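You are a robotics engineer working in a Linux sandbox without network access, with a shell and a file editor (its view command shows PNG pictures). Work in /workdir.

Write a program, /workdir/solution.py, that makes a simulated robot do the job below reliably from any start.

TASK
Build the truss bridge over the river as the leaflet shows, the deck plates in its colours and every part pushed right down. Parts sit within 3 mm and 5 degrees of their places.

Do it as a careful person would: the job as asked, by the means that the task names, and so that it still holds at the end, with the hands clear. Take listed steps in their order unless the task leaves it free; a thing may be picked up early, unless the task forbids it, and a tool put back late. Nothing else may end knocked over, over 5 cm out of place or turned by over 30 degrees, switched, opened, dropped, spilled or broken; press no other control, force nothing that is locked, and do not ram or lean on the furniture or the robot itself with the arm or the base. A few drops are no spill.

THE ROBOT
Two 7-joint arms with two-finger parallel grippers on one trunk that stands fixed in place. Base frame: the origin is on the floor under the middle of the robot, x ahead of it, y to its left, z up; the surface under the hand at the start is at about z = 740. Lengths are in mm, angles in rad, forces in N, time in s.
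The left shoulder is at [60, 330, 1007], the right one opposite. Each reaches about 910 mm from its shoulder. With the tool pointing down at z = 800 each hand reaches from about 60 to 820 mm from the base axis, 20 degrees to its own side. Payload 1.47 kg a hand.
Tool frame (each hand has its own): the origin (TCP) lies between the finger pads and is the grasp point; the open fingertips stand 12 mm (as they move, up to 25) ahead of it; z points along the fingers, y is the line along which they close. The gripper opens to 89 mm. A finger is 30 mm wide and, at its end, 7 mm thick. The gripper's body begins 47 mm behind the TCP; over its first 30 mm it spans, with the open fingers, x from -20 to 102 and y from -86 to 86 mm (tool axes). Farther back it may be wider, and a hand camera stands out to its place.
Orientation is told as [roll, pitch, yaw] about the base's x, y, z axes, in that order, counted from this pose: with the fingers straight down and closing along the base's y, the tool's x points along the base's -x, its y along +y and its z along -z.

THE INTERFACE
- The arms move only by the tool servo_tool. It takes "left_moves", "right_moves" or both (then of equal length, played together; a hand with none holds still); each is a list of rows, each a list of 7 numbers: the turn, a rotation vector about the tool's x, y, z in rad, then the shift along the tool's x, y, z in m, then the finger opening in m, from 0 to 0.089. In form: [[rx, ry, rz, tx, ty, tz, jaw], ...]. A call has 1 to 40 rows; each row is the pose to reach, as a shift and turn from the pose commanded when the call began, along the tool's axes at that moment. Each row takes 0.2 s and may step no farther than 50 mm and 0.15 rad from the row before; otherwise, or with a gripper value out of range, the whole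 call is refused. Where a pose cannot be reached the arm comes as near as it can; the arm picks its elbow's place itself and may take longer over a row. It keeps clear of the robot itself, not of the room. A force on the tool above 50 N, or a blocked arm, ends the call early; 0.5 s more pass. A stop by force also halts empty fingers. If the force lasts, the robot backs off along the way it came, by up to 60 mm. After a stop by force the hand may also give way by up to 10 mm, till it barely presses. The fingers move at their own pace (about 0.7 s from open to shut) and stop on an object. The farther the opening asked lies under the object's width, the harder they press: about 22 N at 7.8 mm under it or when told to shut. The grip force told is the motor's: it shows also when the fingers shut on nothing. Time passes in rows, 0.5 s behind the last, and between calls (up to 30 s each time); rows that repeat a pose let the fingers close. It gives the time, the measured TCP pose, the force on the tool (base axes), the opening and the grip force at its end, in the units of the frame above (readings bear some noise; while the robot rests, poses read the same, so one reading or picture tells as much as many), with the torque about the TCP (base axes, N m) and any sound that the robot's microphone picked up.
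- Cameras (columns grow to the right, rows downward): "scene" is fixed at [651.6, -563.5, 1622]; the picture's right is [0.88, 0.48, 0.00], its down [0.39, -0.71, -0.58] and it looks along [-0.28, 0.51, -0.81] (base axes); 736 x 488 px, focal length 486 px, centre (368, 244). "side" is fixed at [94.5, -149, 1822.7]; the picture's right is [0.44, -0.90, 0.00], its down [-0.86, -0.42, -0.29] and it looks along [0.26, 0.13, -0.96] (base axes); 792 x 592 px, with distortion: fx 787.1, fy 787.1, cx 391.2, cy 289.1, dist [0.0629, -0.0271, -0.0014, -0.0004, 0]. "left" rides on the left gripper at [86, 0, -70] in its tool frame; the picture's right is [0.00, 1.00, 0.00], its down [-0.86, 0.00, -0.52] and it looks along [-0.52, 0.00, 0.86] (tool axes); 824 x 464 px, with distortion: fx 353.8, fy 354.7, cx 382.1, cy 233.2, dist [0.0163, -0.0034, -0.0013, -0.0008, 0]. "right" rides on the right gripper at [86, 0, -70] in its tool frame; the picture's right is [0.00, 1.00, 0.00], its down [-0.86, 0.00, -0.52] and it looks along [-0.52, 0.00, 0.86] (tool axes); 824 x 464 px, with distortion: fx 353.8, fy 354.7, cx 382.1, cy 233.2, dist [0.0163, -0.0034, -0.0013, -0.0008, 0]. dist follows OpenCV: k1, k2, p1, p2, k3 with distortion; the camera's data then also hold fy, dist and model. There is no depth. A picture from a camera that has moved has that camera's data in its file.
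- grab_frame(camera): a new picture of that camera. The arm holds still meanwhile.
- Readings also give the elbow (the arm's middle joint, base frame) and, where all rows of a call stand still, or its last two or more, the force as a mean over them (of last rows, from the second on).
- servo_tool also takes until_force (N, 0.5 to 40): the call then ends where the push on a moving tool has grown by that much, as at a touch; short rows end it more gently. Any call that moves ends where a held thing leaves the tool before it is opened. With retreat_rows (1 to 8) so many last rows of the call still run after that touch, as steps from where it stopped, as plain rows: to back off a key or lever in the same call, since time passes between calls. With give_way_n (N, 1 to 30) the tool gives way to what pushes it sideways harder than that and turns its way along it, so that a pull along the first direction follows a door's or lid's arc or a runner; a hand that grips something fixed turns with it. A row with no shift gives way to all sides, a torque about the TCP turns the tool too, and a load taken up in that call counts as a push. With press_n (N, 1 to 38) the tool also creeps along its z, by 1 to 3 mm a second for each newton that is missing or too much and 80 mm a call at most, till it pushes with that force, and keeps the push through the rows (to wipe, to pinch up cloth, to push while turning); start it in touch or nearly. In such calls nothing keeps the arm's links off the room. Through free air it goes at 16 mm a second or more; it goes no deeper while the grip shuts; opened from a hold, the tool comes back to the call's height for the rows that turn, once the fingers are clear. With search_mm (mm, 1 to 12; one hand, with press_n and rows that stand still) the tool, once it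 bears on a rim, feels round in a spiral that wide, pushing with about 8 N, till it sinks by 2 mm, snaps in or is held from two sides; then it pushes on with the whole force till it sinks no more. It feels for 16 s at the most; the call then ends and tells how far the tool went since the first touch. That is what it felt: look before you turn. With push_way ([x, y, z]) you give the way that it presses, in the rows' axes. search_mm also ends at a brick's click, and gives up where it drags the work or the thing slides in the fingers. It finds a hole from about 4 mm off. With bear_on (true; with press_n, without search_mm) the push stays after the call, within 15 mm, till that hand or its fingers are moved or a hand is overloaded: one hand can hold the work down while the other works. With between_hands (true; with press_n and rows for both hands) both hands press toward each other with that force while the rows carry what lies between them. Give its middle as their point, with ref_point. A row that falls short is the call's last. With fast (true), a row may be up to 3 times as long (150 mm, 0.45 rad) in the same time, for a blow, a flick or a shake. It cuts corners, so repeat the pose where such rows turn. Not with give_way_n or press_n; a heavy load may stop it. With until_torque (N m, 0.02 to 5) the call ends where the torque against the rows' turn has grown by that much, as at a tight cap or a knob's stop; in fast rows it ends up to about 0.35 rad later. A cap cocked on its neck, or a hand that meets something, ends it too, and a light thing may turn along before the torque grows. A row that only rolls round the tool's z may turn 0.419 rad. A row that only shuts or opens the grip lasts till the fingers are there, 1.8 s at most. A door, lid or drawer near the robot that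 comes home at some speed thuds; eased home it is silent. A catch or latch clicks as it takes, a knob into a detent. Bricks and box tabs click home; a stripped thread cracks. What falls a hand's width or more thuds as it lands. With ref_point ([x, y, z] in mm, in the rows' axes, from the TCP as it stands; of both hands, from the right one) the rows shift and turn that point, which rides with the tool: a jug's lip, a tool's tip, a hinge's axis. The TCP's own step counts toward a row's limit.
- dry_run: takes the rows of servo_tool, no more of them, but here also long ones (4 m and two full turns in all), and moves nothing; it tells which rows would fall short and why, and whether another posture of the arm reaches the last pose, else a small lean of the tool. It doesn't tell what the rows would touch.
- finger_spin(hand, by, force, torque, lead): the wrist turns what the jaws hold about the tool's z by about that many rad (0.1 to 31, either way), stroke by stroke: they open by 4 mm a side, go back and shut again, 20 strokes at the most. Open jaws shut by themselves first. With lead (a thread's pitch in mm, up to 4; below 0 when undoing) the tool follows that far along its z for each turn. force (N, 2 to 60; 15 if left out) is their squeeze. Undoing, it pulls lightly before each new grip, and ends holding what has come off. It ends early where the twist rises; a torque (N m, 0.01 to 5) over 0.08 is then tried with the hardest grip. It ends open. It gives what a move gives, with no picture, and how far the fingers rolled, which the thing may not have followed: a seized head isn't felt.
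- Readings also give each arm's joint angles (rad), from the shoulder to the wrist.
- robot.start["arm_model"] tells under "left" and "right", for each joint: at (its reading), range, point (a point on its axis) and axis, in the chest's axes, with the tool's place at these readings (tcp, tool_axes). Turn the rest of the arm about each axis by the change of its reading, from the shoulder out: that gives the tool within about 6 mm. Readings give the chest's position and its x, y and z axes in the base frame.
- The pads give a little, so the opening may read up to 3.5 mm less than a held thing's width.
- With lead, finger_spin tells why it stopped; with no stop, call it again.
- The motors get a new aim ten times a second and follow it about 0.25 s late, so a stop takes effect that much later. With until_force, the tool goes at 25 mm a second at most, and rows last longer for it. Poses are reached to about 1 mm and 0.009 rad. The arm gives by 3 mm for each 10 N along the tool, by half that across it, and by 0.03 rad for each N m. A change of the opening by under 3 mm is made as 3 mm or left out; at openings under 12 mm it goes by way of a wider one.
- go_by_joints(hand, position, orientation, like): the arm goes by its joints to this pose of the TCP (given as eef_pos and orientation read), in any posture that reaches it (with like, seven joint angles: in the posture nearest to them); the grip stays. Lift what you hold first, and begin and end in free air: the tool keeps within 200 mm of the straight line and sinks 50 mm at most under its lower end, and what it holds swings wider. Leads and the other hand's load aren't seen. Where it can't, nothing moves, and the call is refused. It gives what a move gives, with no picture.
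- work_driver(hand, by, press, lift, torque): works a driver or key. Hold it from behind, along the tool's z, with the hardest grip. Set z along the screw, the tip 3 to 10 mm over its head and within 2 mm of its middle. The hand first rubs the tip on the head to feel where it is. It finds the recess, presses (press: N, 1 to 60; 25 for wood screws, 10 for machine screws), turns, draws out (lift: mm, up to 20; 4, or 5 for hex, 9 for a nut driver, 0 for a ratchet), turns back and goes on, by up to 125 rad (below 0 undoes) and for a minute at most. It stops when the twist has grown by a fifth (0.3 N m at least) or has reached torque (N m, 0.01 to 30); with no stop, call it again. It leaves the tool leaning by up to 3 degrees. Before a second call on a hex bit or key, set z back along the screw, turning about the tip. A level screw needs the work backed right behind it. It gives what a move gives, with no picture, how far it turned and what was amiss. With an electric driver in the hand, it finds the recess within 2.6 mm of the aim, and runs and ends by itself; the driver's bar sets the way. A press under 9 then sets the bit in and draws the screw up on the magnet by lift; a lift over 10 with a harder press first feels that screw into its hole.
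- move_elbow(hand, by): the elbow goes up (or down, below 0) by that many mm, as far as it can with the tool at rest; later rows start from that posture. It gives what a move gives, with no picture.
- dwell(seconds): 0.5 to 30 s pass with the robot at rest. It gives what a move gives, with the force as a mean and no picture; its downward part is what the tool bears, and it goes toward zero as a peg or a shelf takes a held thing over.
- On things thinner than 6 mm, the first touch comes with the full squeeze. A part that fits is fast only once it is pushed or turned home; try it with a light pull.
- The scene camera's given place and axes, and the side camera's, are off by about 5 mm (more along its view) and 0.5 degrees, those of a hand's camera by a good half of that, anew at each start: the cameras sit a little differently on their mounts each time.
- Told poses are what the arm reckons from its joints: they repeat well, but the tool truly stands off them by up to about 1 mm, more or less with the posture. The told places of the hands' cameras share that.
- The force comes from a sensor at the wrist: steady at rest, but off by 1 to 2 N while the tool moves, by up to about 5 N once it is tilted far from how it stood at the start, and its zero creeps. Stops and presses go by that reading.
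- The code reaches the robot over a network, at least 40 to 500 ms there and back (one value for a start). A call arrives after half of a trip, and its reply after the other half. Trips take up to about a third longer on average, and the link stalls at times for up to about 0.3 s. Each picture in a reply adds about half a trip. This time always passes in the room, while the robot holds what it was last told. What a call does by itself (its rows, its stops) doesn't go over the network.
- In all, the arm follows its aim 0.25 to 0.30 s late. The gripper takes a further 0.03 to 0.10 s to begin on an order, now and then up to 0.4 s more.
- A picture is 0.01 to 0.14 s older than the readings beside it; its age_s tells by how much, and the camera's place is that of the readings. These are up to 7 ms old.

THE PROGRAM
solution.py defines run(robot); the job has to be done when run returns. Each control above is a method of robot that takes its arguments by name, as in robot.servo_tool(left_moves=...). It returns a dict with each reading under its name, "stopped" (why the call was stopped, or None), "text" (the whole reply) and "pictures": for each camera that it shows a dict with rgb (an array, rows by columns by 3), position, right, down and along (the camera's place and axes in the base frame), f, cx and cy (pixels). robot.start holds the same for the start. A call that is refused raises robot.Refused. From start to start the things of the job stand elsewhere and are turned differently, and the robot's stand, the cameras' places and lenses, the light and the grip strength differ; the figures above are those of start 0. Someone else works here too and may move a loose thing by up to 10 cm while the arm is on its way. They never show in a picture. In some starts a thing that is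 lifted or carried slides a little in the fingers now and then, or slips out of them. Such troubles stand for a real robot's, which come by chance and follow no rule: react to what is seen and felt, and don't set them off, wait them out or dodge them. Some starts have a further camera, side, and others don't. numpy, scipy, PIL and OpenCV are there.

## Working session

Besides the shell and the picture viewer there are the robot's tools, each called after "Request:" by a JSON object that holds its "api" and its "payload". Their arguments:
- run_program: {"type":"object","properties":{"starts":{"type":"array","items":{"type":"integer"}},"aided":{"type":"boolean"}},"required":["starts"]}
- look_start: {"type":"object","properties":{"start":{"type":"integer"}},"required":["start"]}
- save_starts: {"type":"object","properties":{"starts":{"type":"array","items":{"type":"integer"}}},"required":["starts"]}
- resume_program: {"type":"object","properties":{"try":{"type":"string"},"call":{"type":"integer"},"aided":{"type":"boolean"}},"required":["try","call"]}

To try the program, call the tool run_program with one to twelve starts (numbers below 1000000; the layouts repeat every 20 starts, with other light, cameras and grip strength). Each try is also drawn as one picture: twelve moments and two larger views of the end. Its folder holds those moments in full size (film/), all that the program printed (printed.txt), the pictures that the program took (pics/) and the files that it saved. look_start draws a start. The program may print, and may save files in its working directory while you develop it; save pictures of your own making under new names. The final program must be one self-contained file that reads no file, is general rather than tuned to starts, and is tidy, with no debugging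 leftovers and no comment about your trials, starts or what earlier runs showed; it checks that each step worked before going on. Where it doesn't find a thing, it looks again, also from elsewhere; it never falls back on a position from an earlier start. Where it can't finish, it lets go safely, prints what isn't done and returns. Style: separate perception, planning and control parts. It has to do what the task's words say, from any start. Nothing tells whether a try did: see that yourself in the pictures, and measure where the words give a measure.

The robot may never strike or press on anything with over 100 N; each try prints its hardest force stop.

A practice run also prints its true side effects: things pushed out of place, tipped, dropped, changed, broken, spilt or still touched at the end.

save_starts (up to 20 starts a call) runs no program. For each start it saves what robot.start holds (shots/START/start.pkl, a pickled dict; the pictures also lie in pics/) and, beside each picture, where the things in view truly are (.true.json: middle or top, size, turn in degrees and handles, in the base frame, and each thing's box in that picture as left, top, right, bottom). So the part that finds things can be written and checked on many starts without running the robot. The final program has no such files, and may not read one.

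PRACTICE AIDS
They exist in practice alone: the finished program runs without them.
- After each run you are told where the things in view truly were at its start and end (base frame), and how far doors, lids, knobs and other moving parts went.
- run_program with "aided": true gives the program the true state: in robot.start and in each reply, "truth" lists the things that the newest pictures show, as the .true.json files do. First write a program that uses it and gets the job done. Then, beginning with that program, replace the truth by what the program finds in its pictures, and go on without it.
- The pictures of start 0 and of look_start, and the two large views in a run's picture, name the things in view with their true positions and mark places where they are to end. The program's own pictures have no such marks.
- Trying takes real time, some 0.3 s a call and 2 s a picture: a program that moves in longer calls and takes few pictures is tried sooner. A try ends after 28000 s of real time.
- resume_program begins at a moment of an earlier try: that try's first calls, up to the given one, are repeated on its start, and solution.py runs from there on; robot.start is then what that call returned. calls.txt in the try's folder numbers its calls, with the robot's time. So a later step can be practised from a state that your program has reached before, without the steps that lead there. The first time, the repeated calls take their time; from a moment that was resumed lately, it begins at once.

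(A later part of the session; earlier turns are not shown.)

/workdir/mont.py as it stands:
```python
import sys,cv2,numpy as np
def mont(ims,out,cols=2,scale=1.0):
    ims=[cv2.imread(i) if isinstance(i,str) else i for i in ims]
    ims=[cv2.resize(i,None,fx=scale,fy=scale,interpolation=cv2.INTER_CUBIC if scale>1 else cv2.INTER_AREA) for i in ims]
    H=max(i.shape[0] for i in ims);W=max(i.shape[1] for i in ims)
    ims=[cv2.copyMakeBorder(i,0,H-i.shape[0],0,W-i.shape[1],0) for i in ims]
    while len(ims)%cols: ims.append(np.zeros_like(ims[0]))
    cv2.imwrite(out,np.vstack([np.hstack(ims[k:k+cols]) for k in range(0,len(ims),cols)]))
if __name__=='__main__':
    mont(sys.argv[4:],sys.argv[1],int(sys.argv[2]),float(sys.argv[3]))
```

```bash
cd /workdir && cat > t.py <<'EOF'
import re,glob,numpy as np
for f in sorted(glob.glob('runs/008_*/out.txt')):
    print('==',f[5:16]); name=None; n=0
    for l in open(f):
        l=l.rstrip()
        if not l.startswith(' '): name=l[:48]; n+=1; continue
        if 'rel0' in l: r0=np.array(re.findall(r'-?\d+\.?\d*',l.split('rel0')[1]),float)
        elif 'rel1' in l:
            r1=np.array(re.findall(r'-?\d+\.?\d*',l.split('rel1')[1]),float)
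            if np.abs(r1-r0)[:3].max()>1.9: print(n,name,'SLID',r0,r1)
        elif any(k in l for k in('MOVED','LOST','SKIP','STOP','REFUSED','TXT')) and 'sank' not in l and 'went since' not in l and 'went by' not in l: print(n,name[:14],l[:170])
EOF
python3 t.py; grep -h swing runs/008_start43/out.txt | head; grep -c search runs/008_*/out.txt
```

```text
== 008_start40
9 deck plate [ 312. -389.  745.] right goal [370.  SLID [ 0.1 -0.2 18.6  0. ] [-0.2  0.5 22.7  0. ]
== 008_start41
8 deck plate [58    STOP 186.7 stopped in row 1 (left hand): the force on the tool passed its limit at 50 N (the readings are from after the stop); the commanded pose is now the measured 
8 deck plate [58    TXT 186.7 stops so far: 1, the hardest at 50 N
8 deck plate [58    TXT 189.7 stops so far: 1, the hardest at 50 N
8 deck plate [586. 287. 745.] left goal [370. 120. SLID [ 0.3  1.  29.5  0. ] [43.9 -0.4 43.6  0. ]
8 deck plate [58    TXT 190.9 stops so far: 1, the hardest at 50 N
8 deck plate [58    TXT 193.5 stops so far: 1, the hardest at 50 N
8 deck plate [58    TXT 195.0 stops so far: 1, the hardest at 50 N
8 deck plate [58    TXT 196.0 stops so far: 1, the hardest at 50 N
8 deck plate [58    TXT 197.2 stops so far: 1, the hardest at 50 N
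8 deck plate [58    TXT 198.9 stops so far: 1, the hardest at 50 N
9 deck plate [ 4    TXT 201.0 stops so far: 1, the hardest at 50 N
9 deck plate [ 4    TXT 202.1 stops so far: 1, the hardest at 50 N
9 deck plate [ 4    TXT 203.5 stops so far: 1, the hardest at 50 N
9 deck plate [ 4    TXT 205.0 stops so far: 1, the hardest at 50 N
9 deck plate [ 4    TXT 209.0 stops so far: 1, the hardest at 50 N
9 deck plate [ 4    TXT 210.1 stops so far: 1, the hardest at 50 N
9 deck plate [ 4    TXT 212.6 stops so far: 1, the hardest at 50 N
9 deck plate [ 4    TXT 214.9 stops so far: 1, the hardest at 50 N
9 deck plate [ 4    TXT 215.9 stops so far: 1, the hardest at 50 N
9 deck plate [ 4    TXT 217.2 stops so far: 1, the hardest at 50 N
9 deck plate [ 4    TXT 219.8 stops so far: 1, the hardest at 50 N
10 side truss [47    TXT 222.9 stops so far: 1, the hardest at 50 N
10 side truss [47    TXT 223.9 stops so far: 1, the hardest at 50 N
10 side truss [47    TXT 225.3 stops so far: 1, the hardest at 50 N
10 side truss [47    TXT 227.0 stops so far: 1, the hardest at 50 N
10 side truss [47    TXT 229.2 stops so far: 1, the hardest at 50 N
10 side truss [47    TXT 230.1 stops so far: 1, the hardest at 50 N
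10 side truss [47    TXT 232.8 stops so far: 1, the hardest at 50 N
10 side truss [47    TXT 234.2 stops so far: 1, the hardest at 50 N
10 side truss [47    TXT 235.3 stops so far: 1, the hardest at 50 N
11 side truss [52    TXT 237.2 stops so far: 1, the hardest at 50 N
11 side truss [52    TXT 238.4 stops so far: 1, the hardest at 50 N
11 side truss [52    TXT 239.9 stops so far: 1, the hardest at 50 N
11 side truss [52    TXT 241.6 stops so far: 1, the hardest at 50 N
11 side truss [52    TXT 243.8 stops so far: 1, the hardest at 50 N
11 side truss [52    TXT 244.8 stops so far: 1, the hardest at 50 N
11 side truss [52    TXT 247.6 stops so far: 1, the hardest at 50 N
11 side truss [52    TXT 249.0 stops so far: 1, the hardest at 50 N
11 side truss [52    TXT 250.1 stops so far: 1, the hardest at 50 N
12 notched tie [3    TXT 254.2 stops so far: 1, the hardest at 50 N
12 notched tie [3    TXT 255.2 stops so far: 1, the hardest at 50 N
12 notched tie [3    TXT 256.6 stops so far: 1, the hardest at 50 N
12 notched tie [3    TXT 258.0 stops so far: 1, the hardest at 50 N
12 notched tie [3    TXT 264.1 stops so far: 1, the hardest at 50 N
12 notched tie [3    TXT 265.3 stops so far: 1, the hardest at 50 N
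12 notched tie [3    TXT 266.3 stops so far: 1, the hardest at 50 N
12 notched tie [3    TXT 269.1 stops so far: 1, the hardest at 50 N
12 notched tie [3    TXT 270.6 stops so far: 1, the hardest at 50 N
12 notched tie [3    TXT 271.6 stops so far: 1, the hardest at 50 N
13 notched tie [3    TXT 273.8 stops so far: 1, the hardest at 50 N
13 notched tie [3    TXT 274.7 stops so far: 1, the hardest at 50 N
13 notched tie [3    TXT 276.2 stops so far: 1, the hardest at 50 N
13 notched tie [3    TXT 277.8 stops so far: 1, the hardest at 50 N
13 notched tie [3    TXT 280.9 stops so far: 1, the hardest at 50 N
13 notched tie [346. 237. 759.] left goal [370.  10 SLID [-0.8  0.1 19.   0. ] [-0.5 -0.4 21.   0. ]
13 notched tie [3    TXT 281.8 stops so far: 1, the hardest at 50 N
13 notched tie [3    TXT 284.5 stops so far: 1, the hardest at 50 N
13 notched tie [3    TXT 285.9 stops so far: 1, the hardest at 50 N
13 notched tie [3    TXT 287.0 stops so far: 1, the hardest at 50 N
13 notched tie [3    TXT 287.9 stops so far: 1, the hardest at 50 N
13 notched tie [3    TXT 289.8 stops so far: 1, the hardest at 50 N
14 notched tie [     TXT 293.2 stops so far: 1, the hardest at 50 N
14 notched tie [     TXT 294.1 stops so far: 1, the hardest at 50 N
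14 notched tie [     TXT 295.6 stops so far: 1, the hardest at 50 N
14 notched tie [     TXT 297.2 stops so far: 1, the hardest at 50 N
14 notched tie [     TXT 300.4 stops so far: 1, the hardest at 50 N
14 notched tie [     TXT 301.4 stops so far: 1, the hardest at 50 N
14 notched tie [     TXT 304.2 stops so far: 1, the hardest at 50 N
14 notched tie [     TXT 305.6 stops so far: 1, the hardest at 50 N
14 notched tie [     TXT 306.8 stops so far: 1, the hardest at 50 N
14 notched tie [     TXT 311.0 stops so far: 1, the hardest at 50 N
== 008_start42
3 pegged girder    MOVED 29.410882339705484 [278.0, 88.0, 760.0] 0
14 notched tie [     TXT 298.4 right hand out of reach, approached as far as the arm can: row 1 (row 1: the arm would meet the robot's body; short by 34.0 mm and 0.0 rad)
14 notched tie [     TXT 299.3 right hand out of reach, approached as far as the arm can: row 1 (row 1: the arm would meet the robot's body; short by 27.0 mm and 0.0 rad)
14 notched tie [ 250. -336.  748.] right goal [370. SLID [ 0.3  0.1 73.3  0. ] [-2.1 74.9 45.4  0. ]
== 008_start43
2 bridge pier [    MOVED 98.28021163998376 [438.0, -545.0, 756.0] 90
2 bridge pier [    SKIP
5 deck plate [ 515. -346.  756.] right goal [420.  SLID [ 0.   0.1 19.1  0. ] [ 1.2  0.1 24.1  1. ]
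7 deck plate [ 2    TXT 172.7 right hand out of reach, approached as far as the arm can: row 8 (row 8: joint 2, 4 at its end (1 is at the shoulder); short by 22.0 mm and 0.0 rad)
7 deck plate [ 2    TXT 174.3 right hand out of reach, approached as far as the arm can: row 1 (row 1: joint 2, 4 at its end (1 is at the shoulder); short by 29.0 mm and 0.0 rad)
7 deck plate [ 2    TXT 175.3 right hand out of reach, approached as far as the arm can: row 1 (row 1: joint 2, 4 at its end (1 is at the shoulder); short by 37.0 mm and 0.0 rad)
7 deck plate [ 281. -342.  754.] right goal [ 420. SLID [ -9.7 -20.8  92.   16. ] [45.1  8.1 62.9 10. ]
== 008_start44
7 deck plate [ 2   LOST t 156.6 p [370.6, -55.5, 858.3] F [0.3, 0.0, 0.2] op 50.2 q [-0.1  -0.02  0.82  2.4   0.02  0.77 -0.86]
14 notched tie [    MOVED 11.045361017187261 [245.0, -282.0, 759.0] 0
== 008_start48
1 bridge pier [629. 228. 770.] left goal [420.  65 SLID [-0.4 -0.3 24.7  2. ] [ 0.4  0.  31.7  1. ]
7 deck plate [ 3    STOP 167.8 stopped in row 1 (right hand): the force on the tool passed its limit at 50 N (the readings are from after the stop); the commanded pose is now the measured
7 deck plate [ 3    TXT 167.8 stops so far: 1, the hardest at 50 N
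7 deck plate [ 3    STOP 168.9 stopped in row 3 (right hand): the held thing left the tool; the commanded pose is now the measured one
7 deck plate [ 3    TXT 168.9 stops so far: 1, the hardest at 50 N
7 deck plate [ 3   LOST t 168.9 p [354.1, -450.2, 838.1] F [0.0, 0.0, -0.4] op 0.0 q [-0.67 -0.3   0.3   2.76  0.14  0.68 -0.46] stop
7 deck plate [ 3    TXT 171.5 stops so far: 1, the hardest at 50 N
7 deck plate [ 3    TXT 173.1 stops so far: 1, the hardest at 50 N
7 deck plate [ 3    TXT 175.8 stops so far: 1, the hardest at 50 N
8 deck plate [56    TXT 178.8 stops so far: 1, the hardest at 50 N
8 deck plate [56    TXT 180.5 stops so far: 1, the hardest at 50 N
8 deck plate [56    TXT 182.1 stops so far: 1, the hardest at 50 N
8 deck plate [56    TXT 183.8 stops so far: 1, the hardest at 50 N
8 deck plate [56    TXT 187.2 stops so far: 1, the hardest at 50 N
8 deck plate [56    TXT 188.7 stops so far: 1, the hardest at 50 N
8 deck plate [56    TXT 191.7 stops so far: 1, the hardest at 50 N
8 deck plate [56    TXT 193.3 stops so far: 1, the hardest at 50 N
8 deck plate [56    TXT 194.7 stops so far: 1, the hardest at 50 N
8 deck plate [56    TXT 196.6 stops so far: 1, the hardest at 50 N
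8 deck plate [56    TXT 199.4 stops so far: 1, the hardest at 50 N
9 deck plate [ 4    TXT 202.6 stops so far: 1, the hardest at 50 N
9 deck plate [ 4    TXT 204.1 stops so far: 1, the hardest at 50 N
9 deck plate [ 4    TXT 205.7 stops so far: 1, the hardest at 50 N
9 deck plate [ 4    TXT 207.6 stops so far: 1, the hardest at 50 N
9 deck plate [ 4    TXT 211.8 stops so far: 1, the hardest at 50 N
9 deck plate [ 4    TXT 213.3 stops so far: 1, the hardest at 50 N
9 deck plate [ 4    TXT 216.2 stops so far: 1, the hardest at 50 N
9 deck plate [ 4    TXT 217.8 stops so far: 1, the hardest at 50 N
9 deck plate [ 4    TXT 219.2 stops so far: 1, the hardest at 50 N
10 side truss [52    TXT 222.1 stops so far: 1, the hardest at 50 N
10 side truss [52    TXT 224.4 stops so far: 1, the hardest at 50 N
10 side truss [52    TXT 226.0 stops so far: 1, the hardest at 50 N
10 side truss [52    TXT 227.9 stops so far: 1, the hardest at 50 N
10 side truss [52    TXT 230.5 stops so far: 1, the hardest at 50 N
10 side truss [52    TXT 232.2 stops so far: 1, the hardest at 50 N
10 side truss [52    TXT 234.1 stops so far: 1, the hardest at 50 N
10 side truss [52    TXT 252.2 stops so far: 1, the hardest at 50 N
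10 side truss [52    TXT 254.2 stops so far: 1, the hardest at 50 N
10 side truss [52    TXT 255.5 stops so far: 1, the hardest at 50 N
11 side truss [57    TXT 258.1 stops so far: 1, the hardest at 50 N
11 side truss [57    TXT 259.8 stops so far: 1, the hardest at 50 N
11 side truss [57    TXT 261.4 stops so far: 1, the hardest at 50 N
11 side truss [57    TXT 263.3 stops so far: 1, the hardest at 50 N
11 side truss [57    TXT 265.7 stops so far: 1, the hardest at 50 N
11 side truss [57    TXT 267.3 stops so far: 1, the hardest at 50 N
11 side truss [57    TXT 269.1 stops so far: 1, the hardest at 50 N
11 side truss [57    TXT 287.3 stops so far: 1, the hardest at 50 N
11 side truss [57    TXT 289.3 stops so far: 1, the hardest at 50 N
11 side truss [57    TXT 290.6 stops so far: 1, the hardest at 50 N
11 side truss [57    TXT 292.3 stops so far: 1, the hardest at 50 N
11 side truss [57    TXT 294.5 stops so far: 1, the hardest at 50 N
12 notched tie [5    TXT 299.1 stops so far: 1, the hardest at 50 N
12 notched tie [5    TXT 300.9 stops so far: 1, the hardest at 50 N
12 notched tie [5    TXT 302.6 stops so far: 1, the hardest at 50 N
12 notched tie [5    TXT 305.3 stops so far: 1, the hardest at 50 N
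12 notched tie [5    TXT 311.5 stops so far: 1, the hardest at 50 N
12 notched tie [5    TXT 313.0 stops so far: 1, the hardest at 50 N
12 notched tie [5    TXT 315.7 stops so far: 1, the hardest at 50 N
12 notched tie [5    TXT 333.7 stops so far: 1, the hardest at 50 N
12 notched tie [5    TXT 336.2 stops so far: 1, the hardest at 50 N
12 notched tie [5    TXT 337.4 stops so far: 1, the hardest at 50 N
13 notched tie [3    TXT 341.9 stops so far: 1, the hardest at 50 N
13 notched tie [3    TXT 343.3 stops so far: 1, the hardest at 50 N
13 notched tie [3    TXT 345.0 stops so far: 1, the hardest at 50 N
13 notched tie [3    TXT 346.7 stops so far: 1, the hardest at 50 N
13 notched tie [3    TXT 351.5 stops so far: 1, the hardest at 50 N
13 notched tie [3    TXT 353.0 stops so far: 1, the hardest at 50 N
13 notched tie [3    TXT 355.6 stops so far: 1, the hardest at 50 N
13 notched tie [3    TXT 373.1 stops so far: 1, the hardest at 50 N
13 notched tie [3    TXT 375.1 stops so far: 1, the hardest at 50 N
13 notched tie [3    TXT 376.4 stops so far: 1, the hardest at 50 N
13 notched tie [3    TXT 377.9 stops so far: 1, the hardest at 50 N
13 notched tie [3    TXT 380.1 stops so far: 1, the hardest at 50 N
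14 notched tie [     TXT 382.4 stops so far: 1, the hardest at 50 N
14 notched tie [     TXT 384.1 stops so far: 1, the hardest at 50 N
14 notched tie [     TXT 385.8 stops so far: 1, the hardest at 50 N
14 notched tie [     TXT 387.4 stops so far: 1, the hardest at 50 N
14 notched tie [     TXT 392.5 stops so far: 1, the hardest at 50 N
14 notched tie [     TXT 393.9 stops so far: 1, the hardest at 50 N
14 notched tie [     TXT 396.8 stops so far: 1, the hardest at 50 N
14 notched tie [     TXT 398.4 stops so far: 1, the hardest at 50 N
14 notched tie [     TXT 399.6 stops so far: 1, the hardest at 50 N
14 notched tie [     TXT 403.5 stops so far: 1, the hardest at 50 N
== 008_start50
== 008_start52
9 deck plate [ 419. -440.  745.] right goal [ 420. SLID [-62.  -37.2  19.6   0. ] [44.7 -1.8 44.5  0. ]
== 008_start53
2 bridge pier [ 549. -219.  780.] right goal [370. SLID [-0.3 -1.6 23.7  1. ] [ 2.1 -0.3 23.3  0. ]
4 deck plate [358. 422. 756.] left goal [370.  82. SLID [-0.6 -0.2 19.1  0. ] [-0.7 -0.  22.9  0. ]
== 008_start57
1 bridge pier [5    STOP 16.5 stopped in row 6 (left hand): the held thing left the tool; the commanded pose is now the measured one
1 bridge pier [5   LOST t 16.5 p [507.4, 357.4, 899.5] F [-0.1, 0.0, 0.3] op 0.0 q [-0.22  0.01  0.16  2.23 -0.    0.9  -1.95] stop
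3 pegged girder     STOP 53.1 stopped in row 4 (left hand): the held thing left the tool; the commanded pose is now the measured one
3 pegged girder    LOST t 53.1 p [318.5, 59.7, 892.9] F [-0.2, -0.2, 0.4] op 0.0 q [-0.19 -0.39  0.97  2.49  0.4   0.92 -1.08] stop
6 deck plate [355. 395. 756.] left goal [420. 126. SLID [-0.1 -0.3 19.5  0. ] [ 0.1 -0.7 25.4  0. ]
7 deck plate [ 409. -151.  756.] right goal [420.  SLID [-0.6 -0.2 19.   0. ] [-0.2  0.4 22.7  1. ]
14 notched tie [     STOP 265.0 stopped in row 15 (right hand): the held thing left the tool; the commanded pose is now the measured one
14 notched tie [     TXT 265.0 heard: thud
14 notched tie [    LOST t 265.0 p [465.1, -218.5, 945.2] F [0.0, -0.2, -0.2] op 0.0 q [-0.18 -0.15  0.43  2.26  0.07  1.03 -1.  ] stop
== 008_start58
== 008_start61
2 bridge pier [ 282. -210.  780.] right goal [370. SLID [ 0.  -0.4 24.6  0. ] [-0.4  0.1 27.8  0. ]
8 deck plate [58    STOP 202.5 stopped in row 3 (left hand): the held thing left the tool; the commanded pose is now the measured one
8 deck plate [58   LOST t 202.5 p [585.1, 288.1, 843.1] F [-0.6, 0.2, -0.1] op 0.0 q [-0.12  0.35  0.22  1.98 -0.1   0.83 -1.77] stop
  swing True [ 0.03 -0.   -0.03  0.    0.   -0.    0.  ] 2.0
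  swing True [ 0.02 -0.   -0.02  0.   -0.   -0.    0.  ] 4.5
  swing True [ 0.03  0.   -0.03 -0.   -0.01  0.    0.02] 8.1
  swing True [ 0.02  0.   -0.02 -0.   -0.01  0.    0.01] 10.6
  swing True [ 0.03 -0.   -0.02  0.   -0.01  0.    0.02] 39.0
  swing True [ 0.01 -0.   -0.    0.   -0.01 -0.    0.  ] 54.5
  swing True [ 0.03 -0.   -0.02  0.   -0.02 -0.    0.01] 100.1
  swing True [ 0.02 -0.   -0.02  0.   -0.01 -0.    0.01] 125.9
  swing True [ 0.03 -0.   -0.03  0.   -0.01  0.    0.01] 168.2
  swing True [ 0.01  0.   -0.01  0.   -0.01 -0.    0.01] 194.3
runs/008_start40/out.txt:4
runs/008_start41/out.txt:2
runs/008_start42/out.txt:1
runs/008_start43/out.txt:4
runs/008_start44/out.txt:2
runs/008_start48/out.txt:5
runs/008_start50/out.txt:3
runs/008_start52/out.txt:2
runs/008_start53/out.txt:0
runs/008_start57/out.txt:0
runs/008_start58/out.txt:1
runs/008_start61/out.txt:5
```

```bash
cd /workdir
cat > t.py <<'EOF'
import pickle,numpy as np
def show(s,t0,t1,name,c):
    A=pickle.load(open(f'runs/008_start{s}/all.pkl','rb'))
    for h,aim,r in A:
        if t0<=r['t']<=t1:
            L=[t for t in r.get('truth',[]) if t['name']==name]
            u=min(L,key=lambda t:np.linalg.norm(np.array(t['centre'])-c)) if L else None
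            print(s,r['t'],np.round(aim[:3,3]),r[h+'_eef_pos'],r[h+'_opening'],r[h+'_finger_force'],u and (u['centre'],u['tilt']),(r['stopped'] or '')[30:60])
show(57,10,19,'bridge pier',[526,397,780])
show(57,47,55,'pegged girder',[319,60,780])
show(52,195,232,'deck plate',[419,-440,745])
show(44,152,158,'deck plate',[370,-56,845])
show(41,183,188,'deck plate',[586,287,745])
show(48,165,168,'deck plate',[353,-449,745])
EOF
python3 t.py
```

```text
57 11.1 [526. 397. 864.] [526.7, 396.2, 864.0] 49.9 0.2 ([526.0, 397.0, 780.0], 0) 
57 12.0 [526. 397. 824.] [526.5, 397.5, 823.9] 49.9 0.1 ([526.0, 397.0, 780.0], 0) 
57 13.4 [526. 397. 804.] [526.0, 396.9, 803.9] 49.9 0.2 ([526.0, 397.0, 780.0], 0) 
57 14.8 [526. 397. 804.] [525.8, 397.0, 803.9] 32.0 27.7 ([526.0, 397.0, 780.0], 0) 
57 16.5 [420. 165. 834.] [507.4, 357.4, 899.5] 0.0 22.3 ([526.0, 397.0, 780.0], 0) the held thing left the tool; 
57 17.9 [507. 357. 900.] [507.6, 357.5, 899.5] 50.4 0.0 ([526.0, 397.0, 780.0], 0) 
57 47.4 [319.  60. 835.] [318.2, 60.1, 834.8] 57.3 0.0 ([319.0, 60.0, 760.0], 0) 
57 48.4 [319.  60. 795.] [318.5, 60.1, 794.2] 57.3 0.0 ([319.0, 60.0, 760.0], 0) 
57 49.8 [319.  60. 775.] [318.0, 60.4, 774.4] 57.3 0.2 ([319.0, 60.0, 760.0], 0) 
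57 51.7 [319.  60. 775.] [318.3, 60.3, 774.6] 46.0 27.8 ([319.0, 60.0, 760.0], 0) 
57 53.1 [420.  60. 854.] [318.5, 59.7, 892.9] 0.0 20.9 ([320.0, 62.0, 760.0], 0) the held thing left the tool; 
57 54.5 [318.  60. 893.] [318.5, 59.8, 892.8] 57.3 0.1 ([320.0, 62.0, 760.0], 0) 
52 195.9 [419. -56. 836.] [419.3, -56.6, 839.1] 50.2 27.5 ([419.0, -440.0, 745.0], 0) : the force on the tool change
52 197.5 [419. -57. 839.] [419.3, -56.5, 839.1] 60.0 0.0 ([419.0, -440.0, 745.0], 0) 
52 198.8 [419. -57. 899.] [419.4, -57.0, 898.3] 60.0 0.2 ([419.0, -440.0, 745.0], 0) 
52 200.9 [419. -57. 980.] [420.4, -57.0, 980.2] 60.0 0.1 ([419.0, -440.0, 745.0], 0) 
52 203.2 [ 340. -415. 1000.] [339.7, -415.0, 1000.2] 60.0 0.1 ([419.0, -440.0, 745.0], 0) 
52 206.8 [584. 293. 835.] [584.1, 292.5, 834.9] 63.8 0.1 ([419.0, -440.0, 745.0], 0) 
52 209.2 [584. 293. 795.] [583.9, 293.6, 794.7] 63.8 0.2 ([419.0, -440.0, 745.0], 0) 
52 210.8 [584. 293. 775.] [584.2, 293.7, 774.9] 63.8 0.0 ([419.0, -440.0, 745.0], 0) 
52 213.0 [584. 293. 775.] [584.1, 293.6, 775.0] 50.2 27.8 ([419.0, -440.0, 745.0], 0) 
52 216.9 [420. 120. 864.] [419.1, 120.2, 864.2] 50.2 27.7 ([419.0, -440.0, 745.0], 0) 
52 218.5 [420. 120. 854.] [419.9, 120.6, 853.6] 50.2 27.7 ([419.0, -440.0, 745.0], 0) 
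52 221.3 [420. 120. 834.] [420.0, 120.6, 839.3] 50.2 28.0 ([419.0, -440.0, 745.0], 0)  the force on the tool changed
52 223.0 [420. 121. 839.] [419.9, 120.8, 839.3] 60.0 0.1 ([419.0, -440.0, 745.0], 0) 
52 224.3 [420. 121. 899.] [418.9, 120.5, 899.4] 60.0 0.0 ([419.0, -440.0, 745.0], 0) 
52 226.2 [420. 121. 980.] [420.4, 120.5, 979.9] 60.0 0.0 ([419.0, -440.0, 745.0], 0) 
52 228.9 [ 340.  425. 1000.] [340.5, 424.3, 1000.0] 60.0 0.1 ([419.0, -440.0, 745.0], 0) 
52 231.6 [ 419. -440.  824.] [418.7, -440.2, 824.4] 63.8 0.1 ([419.0, -440.0, 745.0], 0) 
44 156.6 [370. -56. 864.] [370.6, -55.5, 858.3] 50.2 27.5 ([371.0, -58.0, 835.0], 1) 
41 183.0 [586. 287. 824.] [586.1, 287.3, 824.0] 64.1 0.1 ([586.0, 287.0, 745.0], 0) 
41 183.9 [586. 287. 784.] [586.4, 286.8, 784.5] 64.1 0.0 ([586.0, 287.0, 745.0], 0) 
41 185.4 [586. 287. 764.] [586.9, 286.8, 770.4] 65.5 3.9 ([586.0, 287.0, 745.0], 0) 
41 186.7 [587. 287. 770.] [590.1, 286.9, 774.5] 0.0 21.4 ([589.0, 287.0, 745.0], 0) the force on the tool passed i
48 166.3 [ 353. -449.  764.] [353.8, -448.9, 770.9] 64.2 1.5 ([353.0, -449.0, 745.0], 0)  the force on the tool changed
48 167.8 [ 354. -449.  771.] [353.6, -450.4, 774.2] 0.0 10.3 ([355.0, -446.0, 745.0], 0)  the force on the tool passed 
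```

```bash
cd /workdir && cat > t.py <<'EOF'
import pickle,numpy as np,glob
E=[]
for f in sorted(glob.glob('runs/008_*/all.pkl')):
    A=pickle.load(open(f,'rb')); prev={}
    for h,aim,r in A:
        e=np.array(r[h+'_eef_pos'])-aim[:3,3]
        if not r['stopped'] and 'went since' not in r['text'] and 'out of reach' not in r['text']:
            E.append(e)
            if np.linalg.norm(e)>2.2: print(f[10:16],r['t'],np.round(prev.get(h,aim)[:3,3]),np.round(aim[:3,3]),np.round(e,1),np.round(r[h+'_joint angles'],1),r[h+'_wrist_force'])
        prev[h]=aim
E=np.array(E); print(len(E),E.mean(0),E.std(0),np.percentile(np.abs(E),[90,99],axis=0))
EOF
python3 t.py | tail -30
```

```text
tart48 290.6 [452. -41. 884.] [452. -41. 944.] [-0.2 -4.  -4.7] [ 0.   0.1  0.6  2.  -0.1  1.  -0.9] [0.1, 0.0, -0.5]
tart48 337.4 [422.  36. 911.] [422.  36. 971.] [-0.8  3.4 -5. ] [-0.  -0.   0.7  2.1  0.   1.1 -2.5] [0.6, 0.3, -0.1]
tart48 376.4 [421. -40. 901.] [421. -40. 961.] [-0.5  2.6 -4.9] [-0.   0.2  0.9  1.9 -0.2  1.1 -2.2] [0.4, 0.2, -0.1]
tart50 179.1 [446. 240. 775.] [370.  20. 864.] [-2.2 -1.4  1.5] [ 0.3  0.   0.5  2.3 -0.   0.8 -0.8] [-0.8, 0.3, -0.3]
tart50 273.4 [360.  99. 785.] [370. -90. 926.] [ 0.6 -2.2 -2.3] [ 0.6  0.2  0.4  1.9 -0.1  1.1 -2.1] [-0.2, 0.5, 0.0]
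tart50 274.7 [370. -90. 926.] [371. -88. 926.] [ 0.8 -1.1 -1.9] [ 0.6  0.2  0.4  1.9 -0.1  1.  -2.1] [-0.2, 0.3, 0.0]
tart52 74.4 [418. -95. 808.] [418. -95. 868.] [-0.3  1.5 -4.9] [ 0.2  0.   0.4  2.4  0.   0.8 -2.6] [0.1, -0.2, -0.1]
tart52 190.6 [ 381. -271.  775.] [420. -56. 864.] [ 1.  -1.4 -1.8] [ 0.1  0.1  0.6  2.3 -0.1  0.8 -0.9] [0.1, -0.6, -0.1]
tart57 86.0 [ 640. -269.  764.] [420.  38. 864.] [-0.2 -0.8 -2.7] [ 0.6  0.3  0.2  2.  -0.1  0.9 -0.7] [0.2, 0.1, -0.2]
tart57 86.9 [420.  38. 864.] [420.  39. 856.] [ 0.5 -0.4 -2.4] [ 0.6  0.3  0.2  2.  -0.1  0.8 -0.7] [0.1, 0.0, 0.0]
tart57 89.5 [420.  39. 856.] [420.  39. 836.] [ 0.6 -0.6 -2.9] [ 0.6  0.3  0.2  2.  -0.1  0.8 -0.7] [0.1, -0.1, 0.2]
tart57 90.9 [420.  39. 836.] [420.  39. 836.] [ 0.6 -0.6 -2.9] [ 0.6  0.3  0.2  2.  -0.1  0.8 -0.7] [0.1, -0.1, 0.3]
tart57 91.9 [420.  39. 836.] [420.  39. 896.] [ 0.2 -0.9 -3.6] [ 0.6  0.2  0.2  2.  -0.1  0.9 -0.7] [0.2, -0.1, -0.3]
tart57 93.2 [420.  39. 896.] [420.  39. 980.] [ 0.7 -0.1 -2.3] [ 0.6  0.2  0.2  1.8 -0.   1.2 -0.8] [0.5, 0.3, 0.1]
tart58 181.3 [420. 169. 900.] [420. 169. 980.] [-2.1 -0.5 -0.9] [-0.1 -0.3  0.5  2.3  0.1  1.1 -1.3] [-0.4, -0.2, 0.1]
tart58 210.6 [ 340.  450. 1000.] [523.  60. 905.] [ 2.3  0.2 -0.5] [ 0.   0.3  0.6  1.9 -0.2  1.  -0.9] [-0.1, -0.2, -0.1]
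tart58 211.9 [523.  60. 905.] [523.  60. 865.] [ 2.2  0.7 -1.1] [ 0.   0.4  0.6  1.9 -0.3  0.9 -0.9] [-0.3, 0.2, 0.0]
tart58 213.4 [523.  60. 865.] [523.  60. 845.] [ 2.5  0.2 -1. ] [ 0.   0.4  0.5  1.9 -0.3  0.9 -0.8] [-0.5, 0.0, 0.1]
tart58 214.9 [523.  60. 845.] [523.  60. 845.] [ 2.   0.3 -1.1] [ 0.   0.4  0.5  1.9 -0.3  0.9 -0.9] [-2.0, 0.4, 0.3]
tart58 217.2 [523.  60. 845.] [388.  60. 911.] [ 2.4 -0.3 -0.7] [ 0.  -0.1  0.7  2.3  0.1  0.9 -0.9] [-0.3, -0.3, 0.0]
tart58 224.7 [389.  59. 885.] [389.  59. 945.] [-2.1  1.7  0.6] [ 0.  -0.2  0.6  2.2  0.1  1.  -1. ] [-0.6, -0.3, 0.1]
tart58 229.0 [573.  60. 905.] [573.  60. 865.] [-0.5  2.3 -0.3] [ 0.1  0.5  0.5  1.7 -0.3  1.  -0.9] [-0.2, -0.2, -0.2]
tart58 301.1 [420. -15. 926.] [419. -16. 916.] [ 2.  -0.7 -0.9] [ 0.3  0.1  0.4  2.1 -0.   1.  -2.4] [-0.2, -0.2, 0.0]
tart61 47.1 [371. 116. 809.] [371. 116. 869.] [ 2.4 -0.1 -2. ] [ 0.3 -0.2  0.3  2.5  0.1  0.8 -2.6] [0.1, 0.2, -0.2]
tart61 49.0 [371. 116. 869.] [371. 116. 980.] [ 2.  0. -2.] [ 0.3 -0.3  0.3  2.3  0.1  1.1 -2.6] [-0.2, 0.0, -0.1]
tart61 201.2 [586. 287. 764.] [587. 288. 771.] [ 0.2 -0.4  3.3] [-0.1  0.5  0.2  2.  -0.1  0.7 -1.7] [-1.6, 0.6, 7.8]
tart61 269.5 [340.   8. 886.] [340.   8. 946.] [-2.6 -2.8 -3.1] [ 0.2 -0.1  0.7  2.2  0.1  1.  -0.8] [-0.4, -0.1, -0.2]
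tart61 331.3 [372.  87. 902.] [372.  87. 962.] [-0.4  3.3 -5.1] [ 0.5 -0.2  0.1  2.3  0.   1.1 -2.5] [-0.5, -0.1, -0.5]
1622 [-0.15559244  0.02730685 -0.06333539] [0.6589314  0.57720847 0.76928398] [[1.1   0.9   0.9  ]
 [2.1   1.7   3.458]]
```

```bash
cd /workdir && python3 -c "
import pickle,cv2,numpy as np
from mont import mont
L=pickle.load(open('runs/007_start0/log.pkl','rb'))
C=[l[2]['rgb'][:,:,::-1].copy() for l in L if l[0].startswith('close')]
R=lambda n:cv2.imread(f'v/c_{n}.png')
z=lambda im,x,y,w=200,h=150,k=4:cv2.resize(im[y:y+h,x:x+w],None,fx=k,fy=k,interpolation=cv2.INTER_CUBIC)
mont([z(C[2],285,70),z(C[0],285,230,200,190,4)[:600+160][100:700],z(R('truss'),400,160),z(R('truss2'),280,150,200,220)[200:800],z(R('base'),540,80,260,195,3),z(C[11],290,150)],'v/a.png',2,1.0)
"
```

```text
(no output)
```

View /workdir/v/a.png

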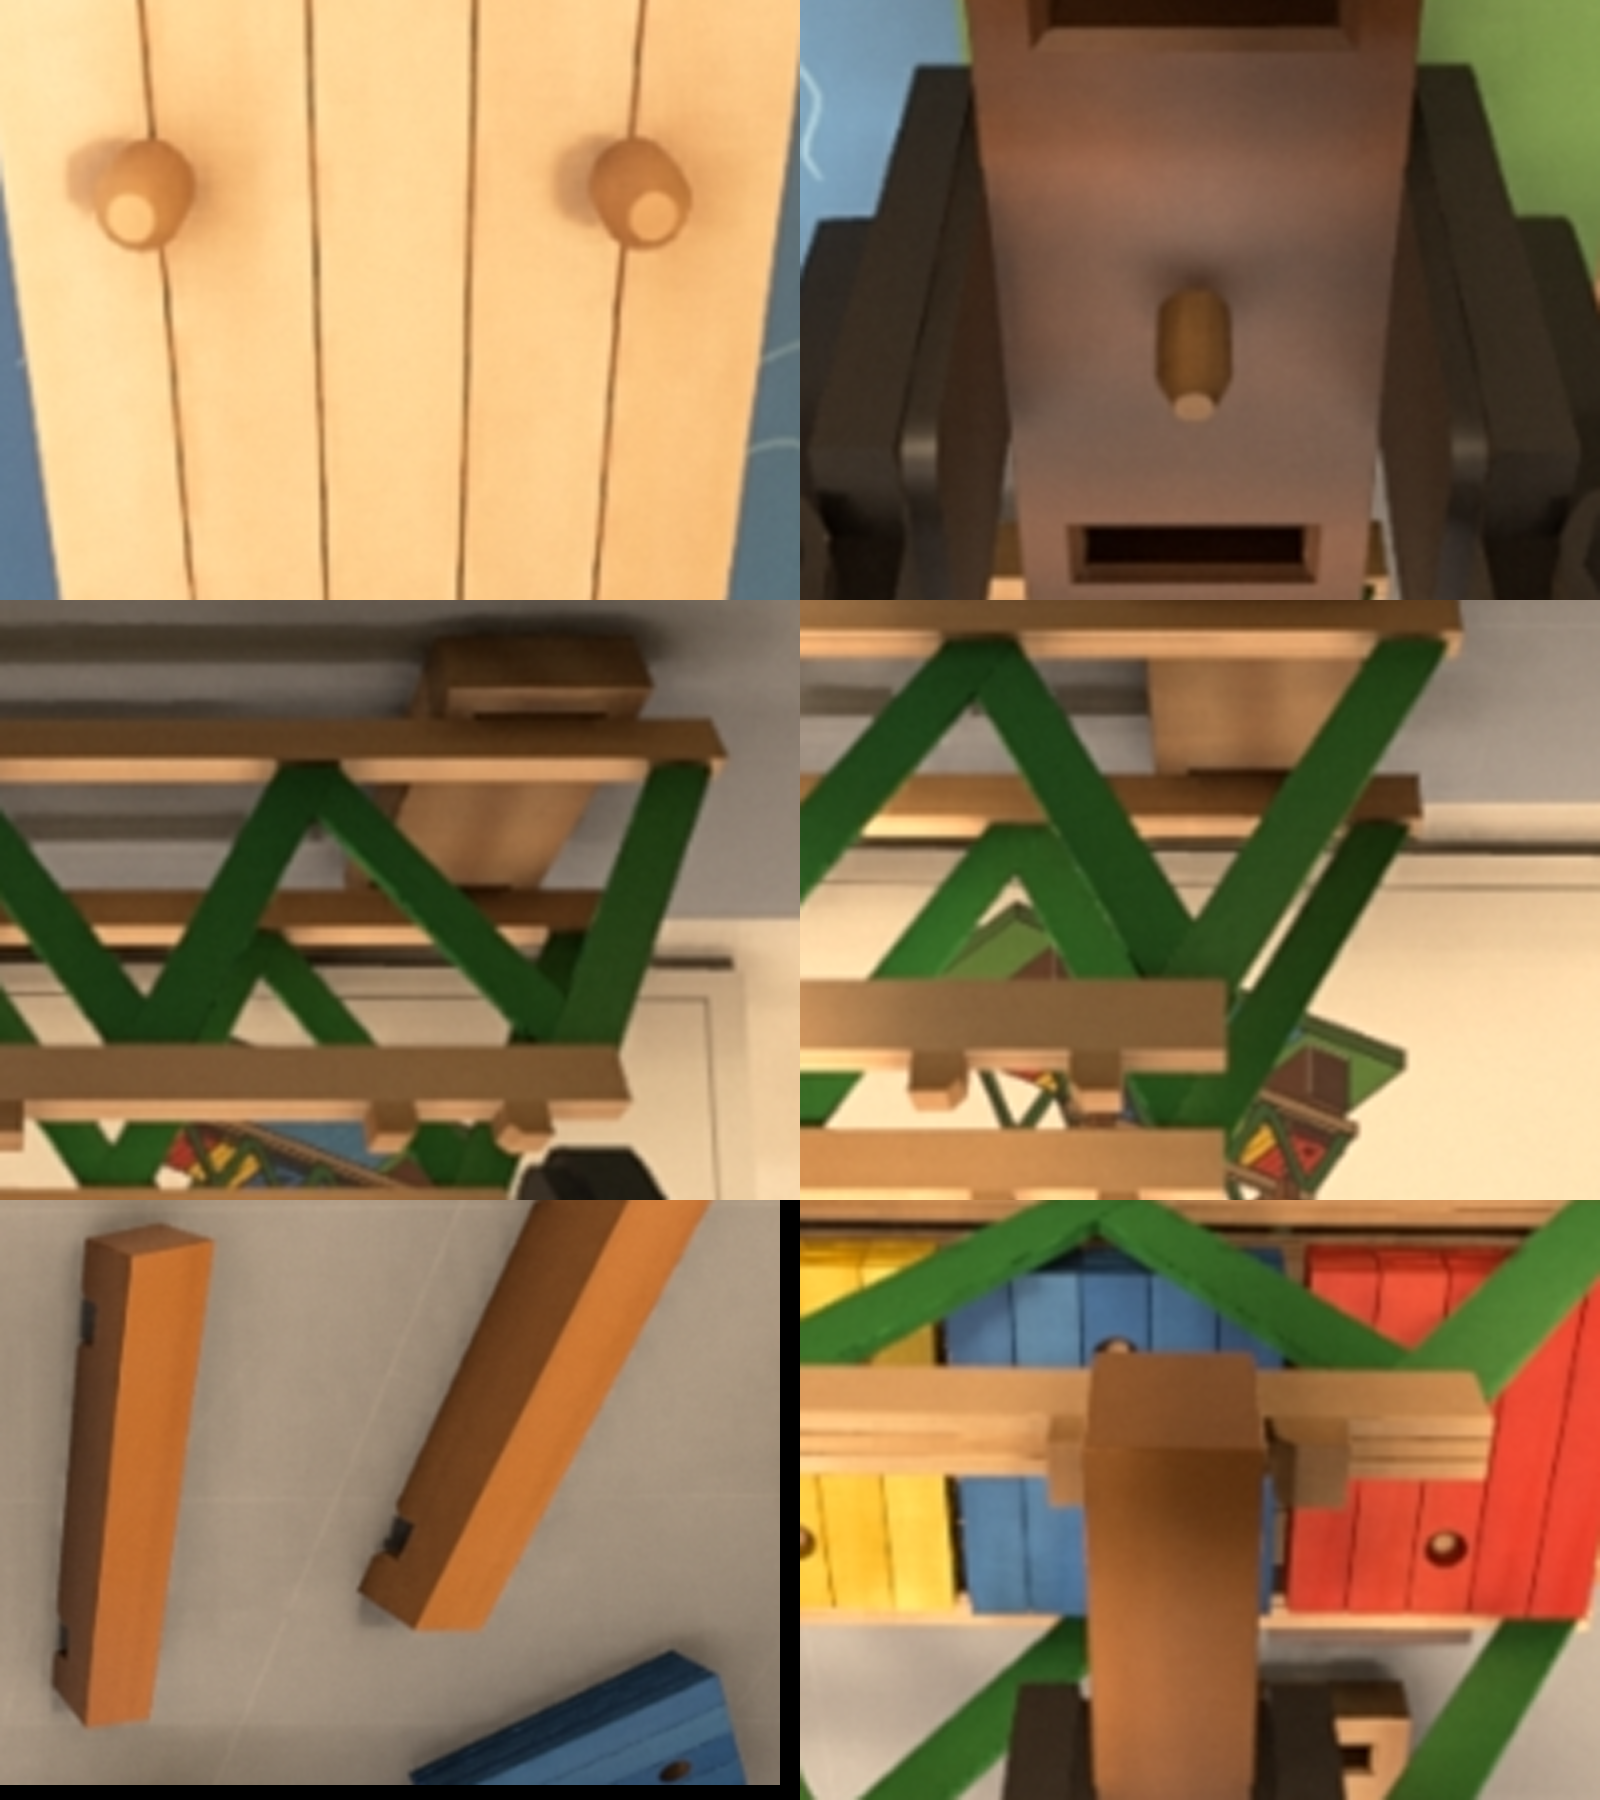

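```bash
cd /workdir && cat > dev/data.py <<'EOF'
import pickle,glob,os,numpy as np,cv2
np.set_printoptions(precision=2,suppress=True,linewidth=170)
def load(run):
    return pickle.load(open(f'/workdir/runs/{run}/log.pkl','rb'))
def runs(prefix): return [os.path.basename(d) for d in sorted(glob.glob(f'/workdir/runs/{prefix}_start*'))]
def code(*names):
    return ''.join(open(f'/workdir/dev/{n}.py').read() for n in names)
EOF
cat > t.py <<'EOF'
import sys; sys.path.insert(0,'dev')
from data import *
for r in runs('006')+runs('008'):
    L=load(r); T=L[-1][4]; B=np.array([t for t in T if t['name']=='river base'][0]['centre'])
    names={}
    for l in L:
        for t in l[4] or []:
            if t['name'] not in('river base','deck plate','bridge pier','side truss','notched tie','pegged girder','bridge project board'): names[t['name']]=t
    print(r[9:],[(n[:12],(np.array(t['centre'])-B*[1,1,0]).astype(int).tolist(),[int(v) for v in t['size']],t['yaw']) for n,t in names.items() if 'plug' not in n and 'shirt' not in n])
print(L[0][2].keys())
EOF
python3 t.py | cut -c1-330
```

```text
20 []
21 []
23 []
25 []
26 [('bridge leafl', [301, 40, 873], [420, 193, 265], -90.0)]
27 [('bridge leafl', [304, 26, 873], [420, 193, 265], -91.0)]
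29 []
31 [('bridge leafl', [301, -19, 873], [420, 193, 265], -90.0)]
34 []
35 []
36 [('bridge leafl', [297, -25, 873], [420, 193, 265], -90.0)]
38 [('bridge leafl', [303, 9, 873], [420, 193, 265], -88.0)]
40 [('bridge leafl', [331, -16, 873], [420, 193, 265], -98.0)]
41 [('bridge leafl', [305, -11, 873], [420, 193, 265], -88.0)]
42 [('bridge leafl', [305, 47, 873], [420, 193, 265], -91.0)]
43 [('bridge leafl', [299, -29, 873], [420, 193, 265], -92.0)]
44 [('bridge leafl', [301, -1, 873], [420, 193, 265], -89.0)]
48 [('bridge leafl', [305, -11, 873], [420, 193, 265], -92.0)]
50 [('bridge leafl', [298, -15, 873], [420, 193, 265], -92.0)]
52 [('bridge leafl', [298, -17, 873], [420, 193, 265], -91.0)]
53 [('bridge leafl', [309, 4, 873], [420, 193, 265], -92.0)]
57 [('bridge leafl', [307, 3, 873], [420, 193, 265], -90.0)]
58 [('bridge leafl', [303, 9, 873], [420, 193, 265], -88.0)]
61 [('bridge leafl', [305, -12, 873], [420, 193, 265], -88.0)]
dict_keys(['position', 'right', 'down', 'along', 'f', 'cx', 'cy', 'fy', 'dist', 'model', 'age_s', 'rgb'])
```

```bash
cd /workdir && cat > t.py <<'EOF'
import sys; sys.path.insert(0,'dev')
from data import *
from mont import mont
ims=[cv2.imread('v/c_leaf2.png')]
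for r in ('008_start40','008_start42'):
    L=load(r); ims+=[l[2]['rgb'][:,:,::-1].copy() for l in L if l[0]=='first' and l[1]!='scene']
ims.append(cv2.imread('v/c_leaf4.png'))
mont(ims,'v/a.png',2,1)
EOF
python3 t.py
```

```text
(no output)
```

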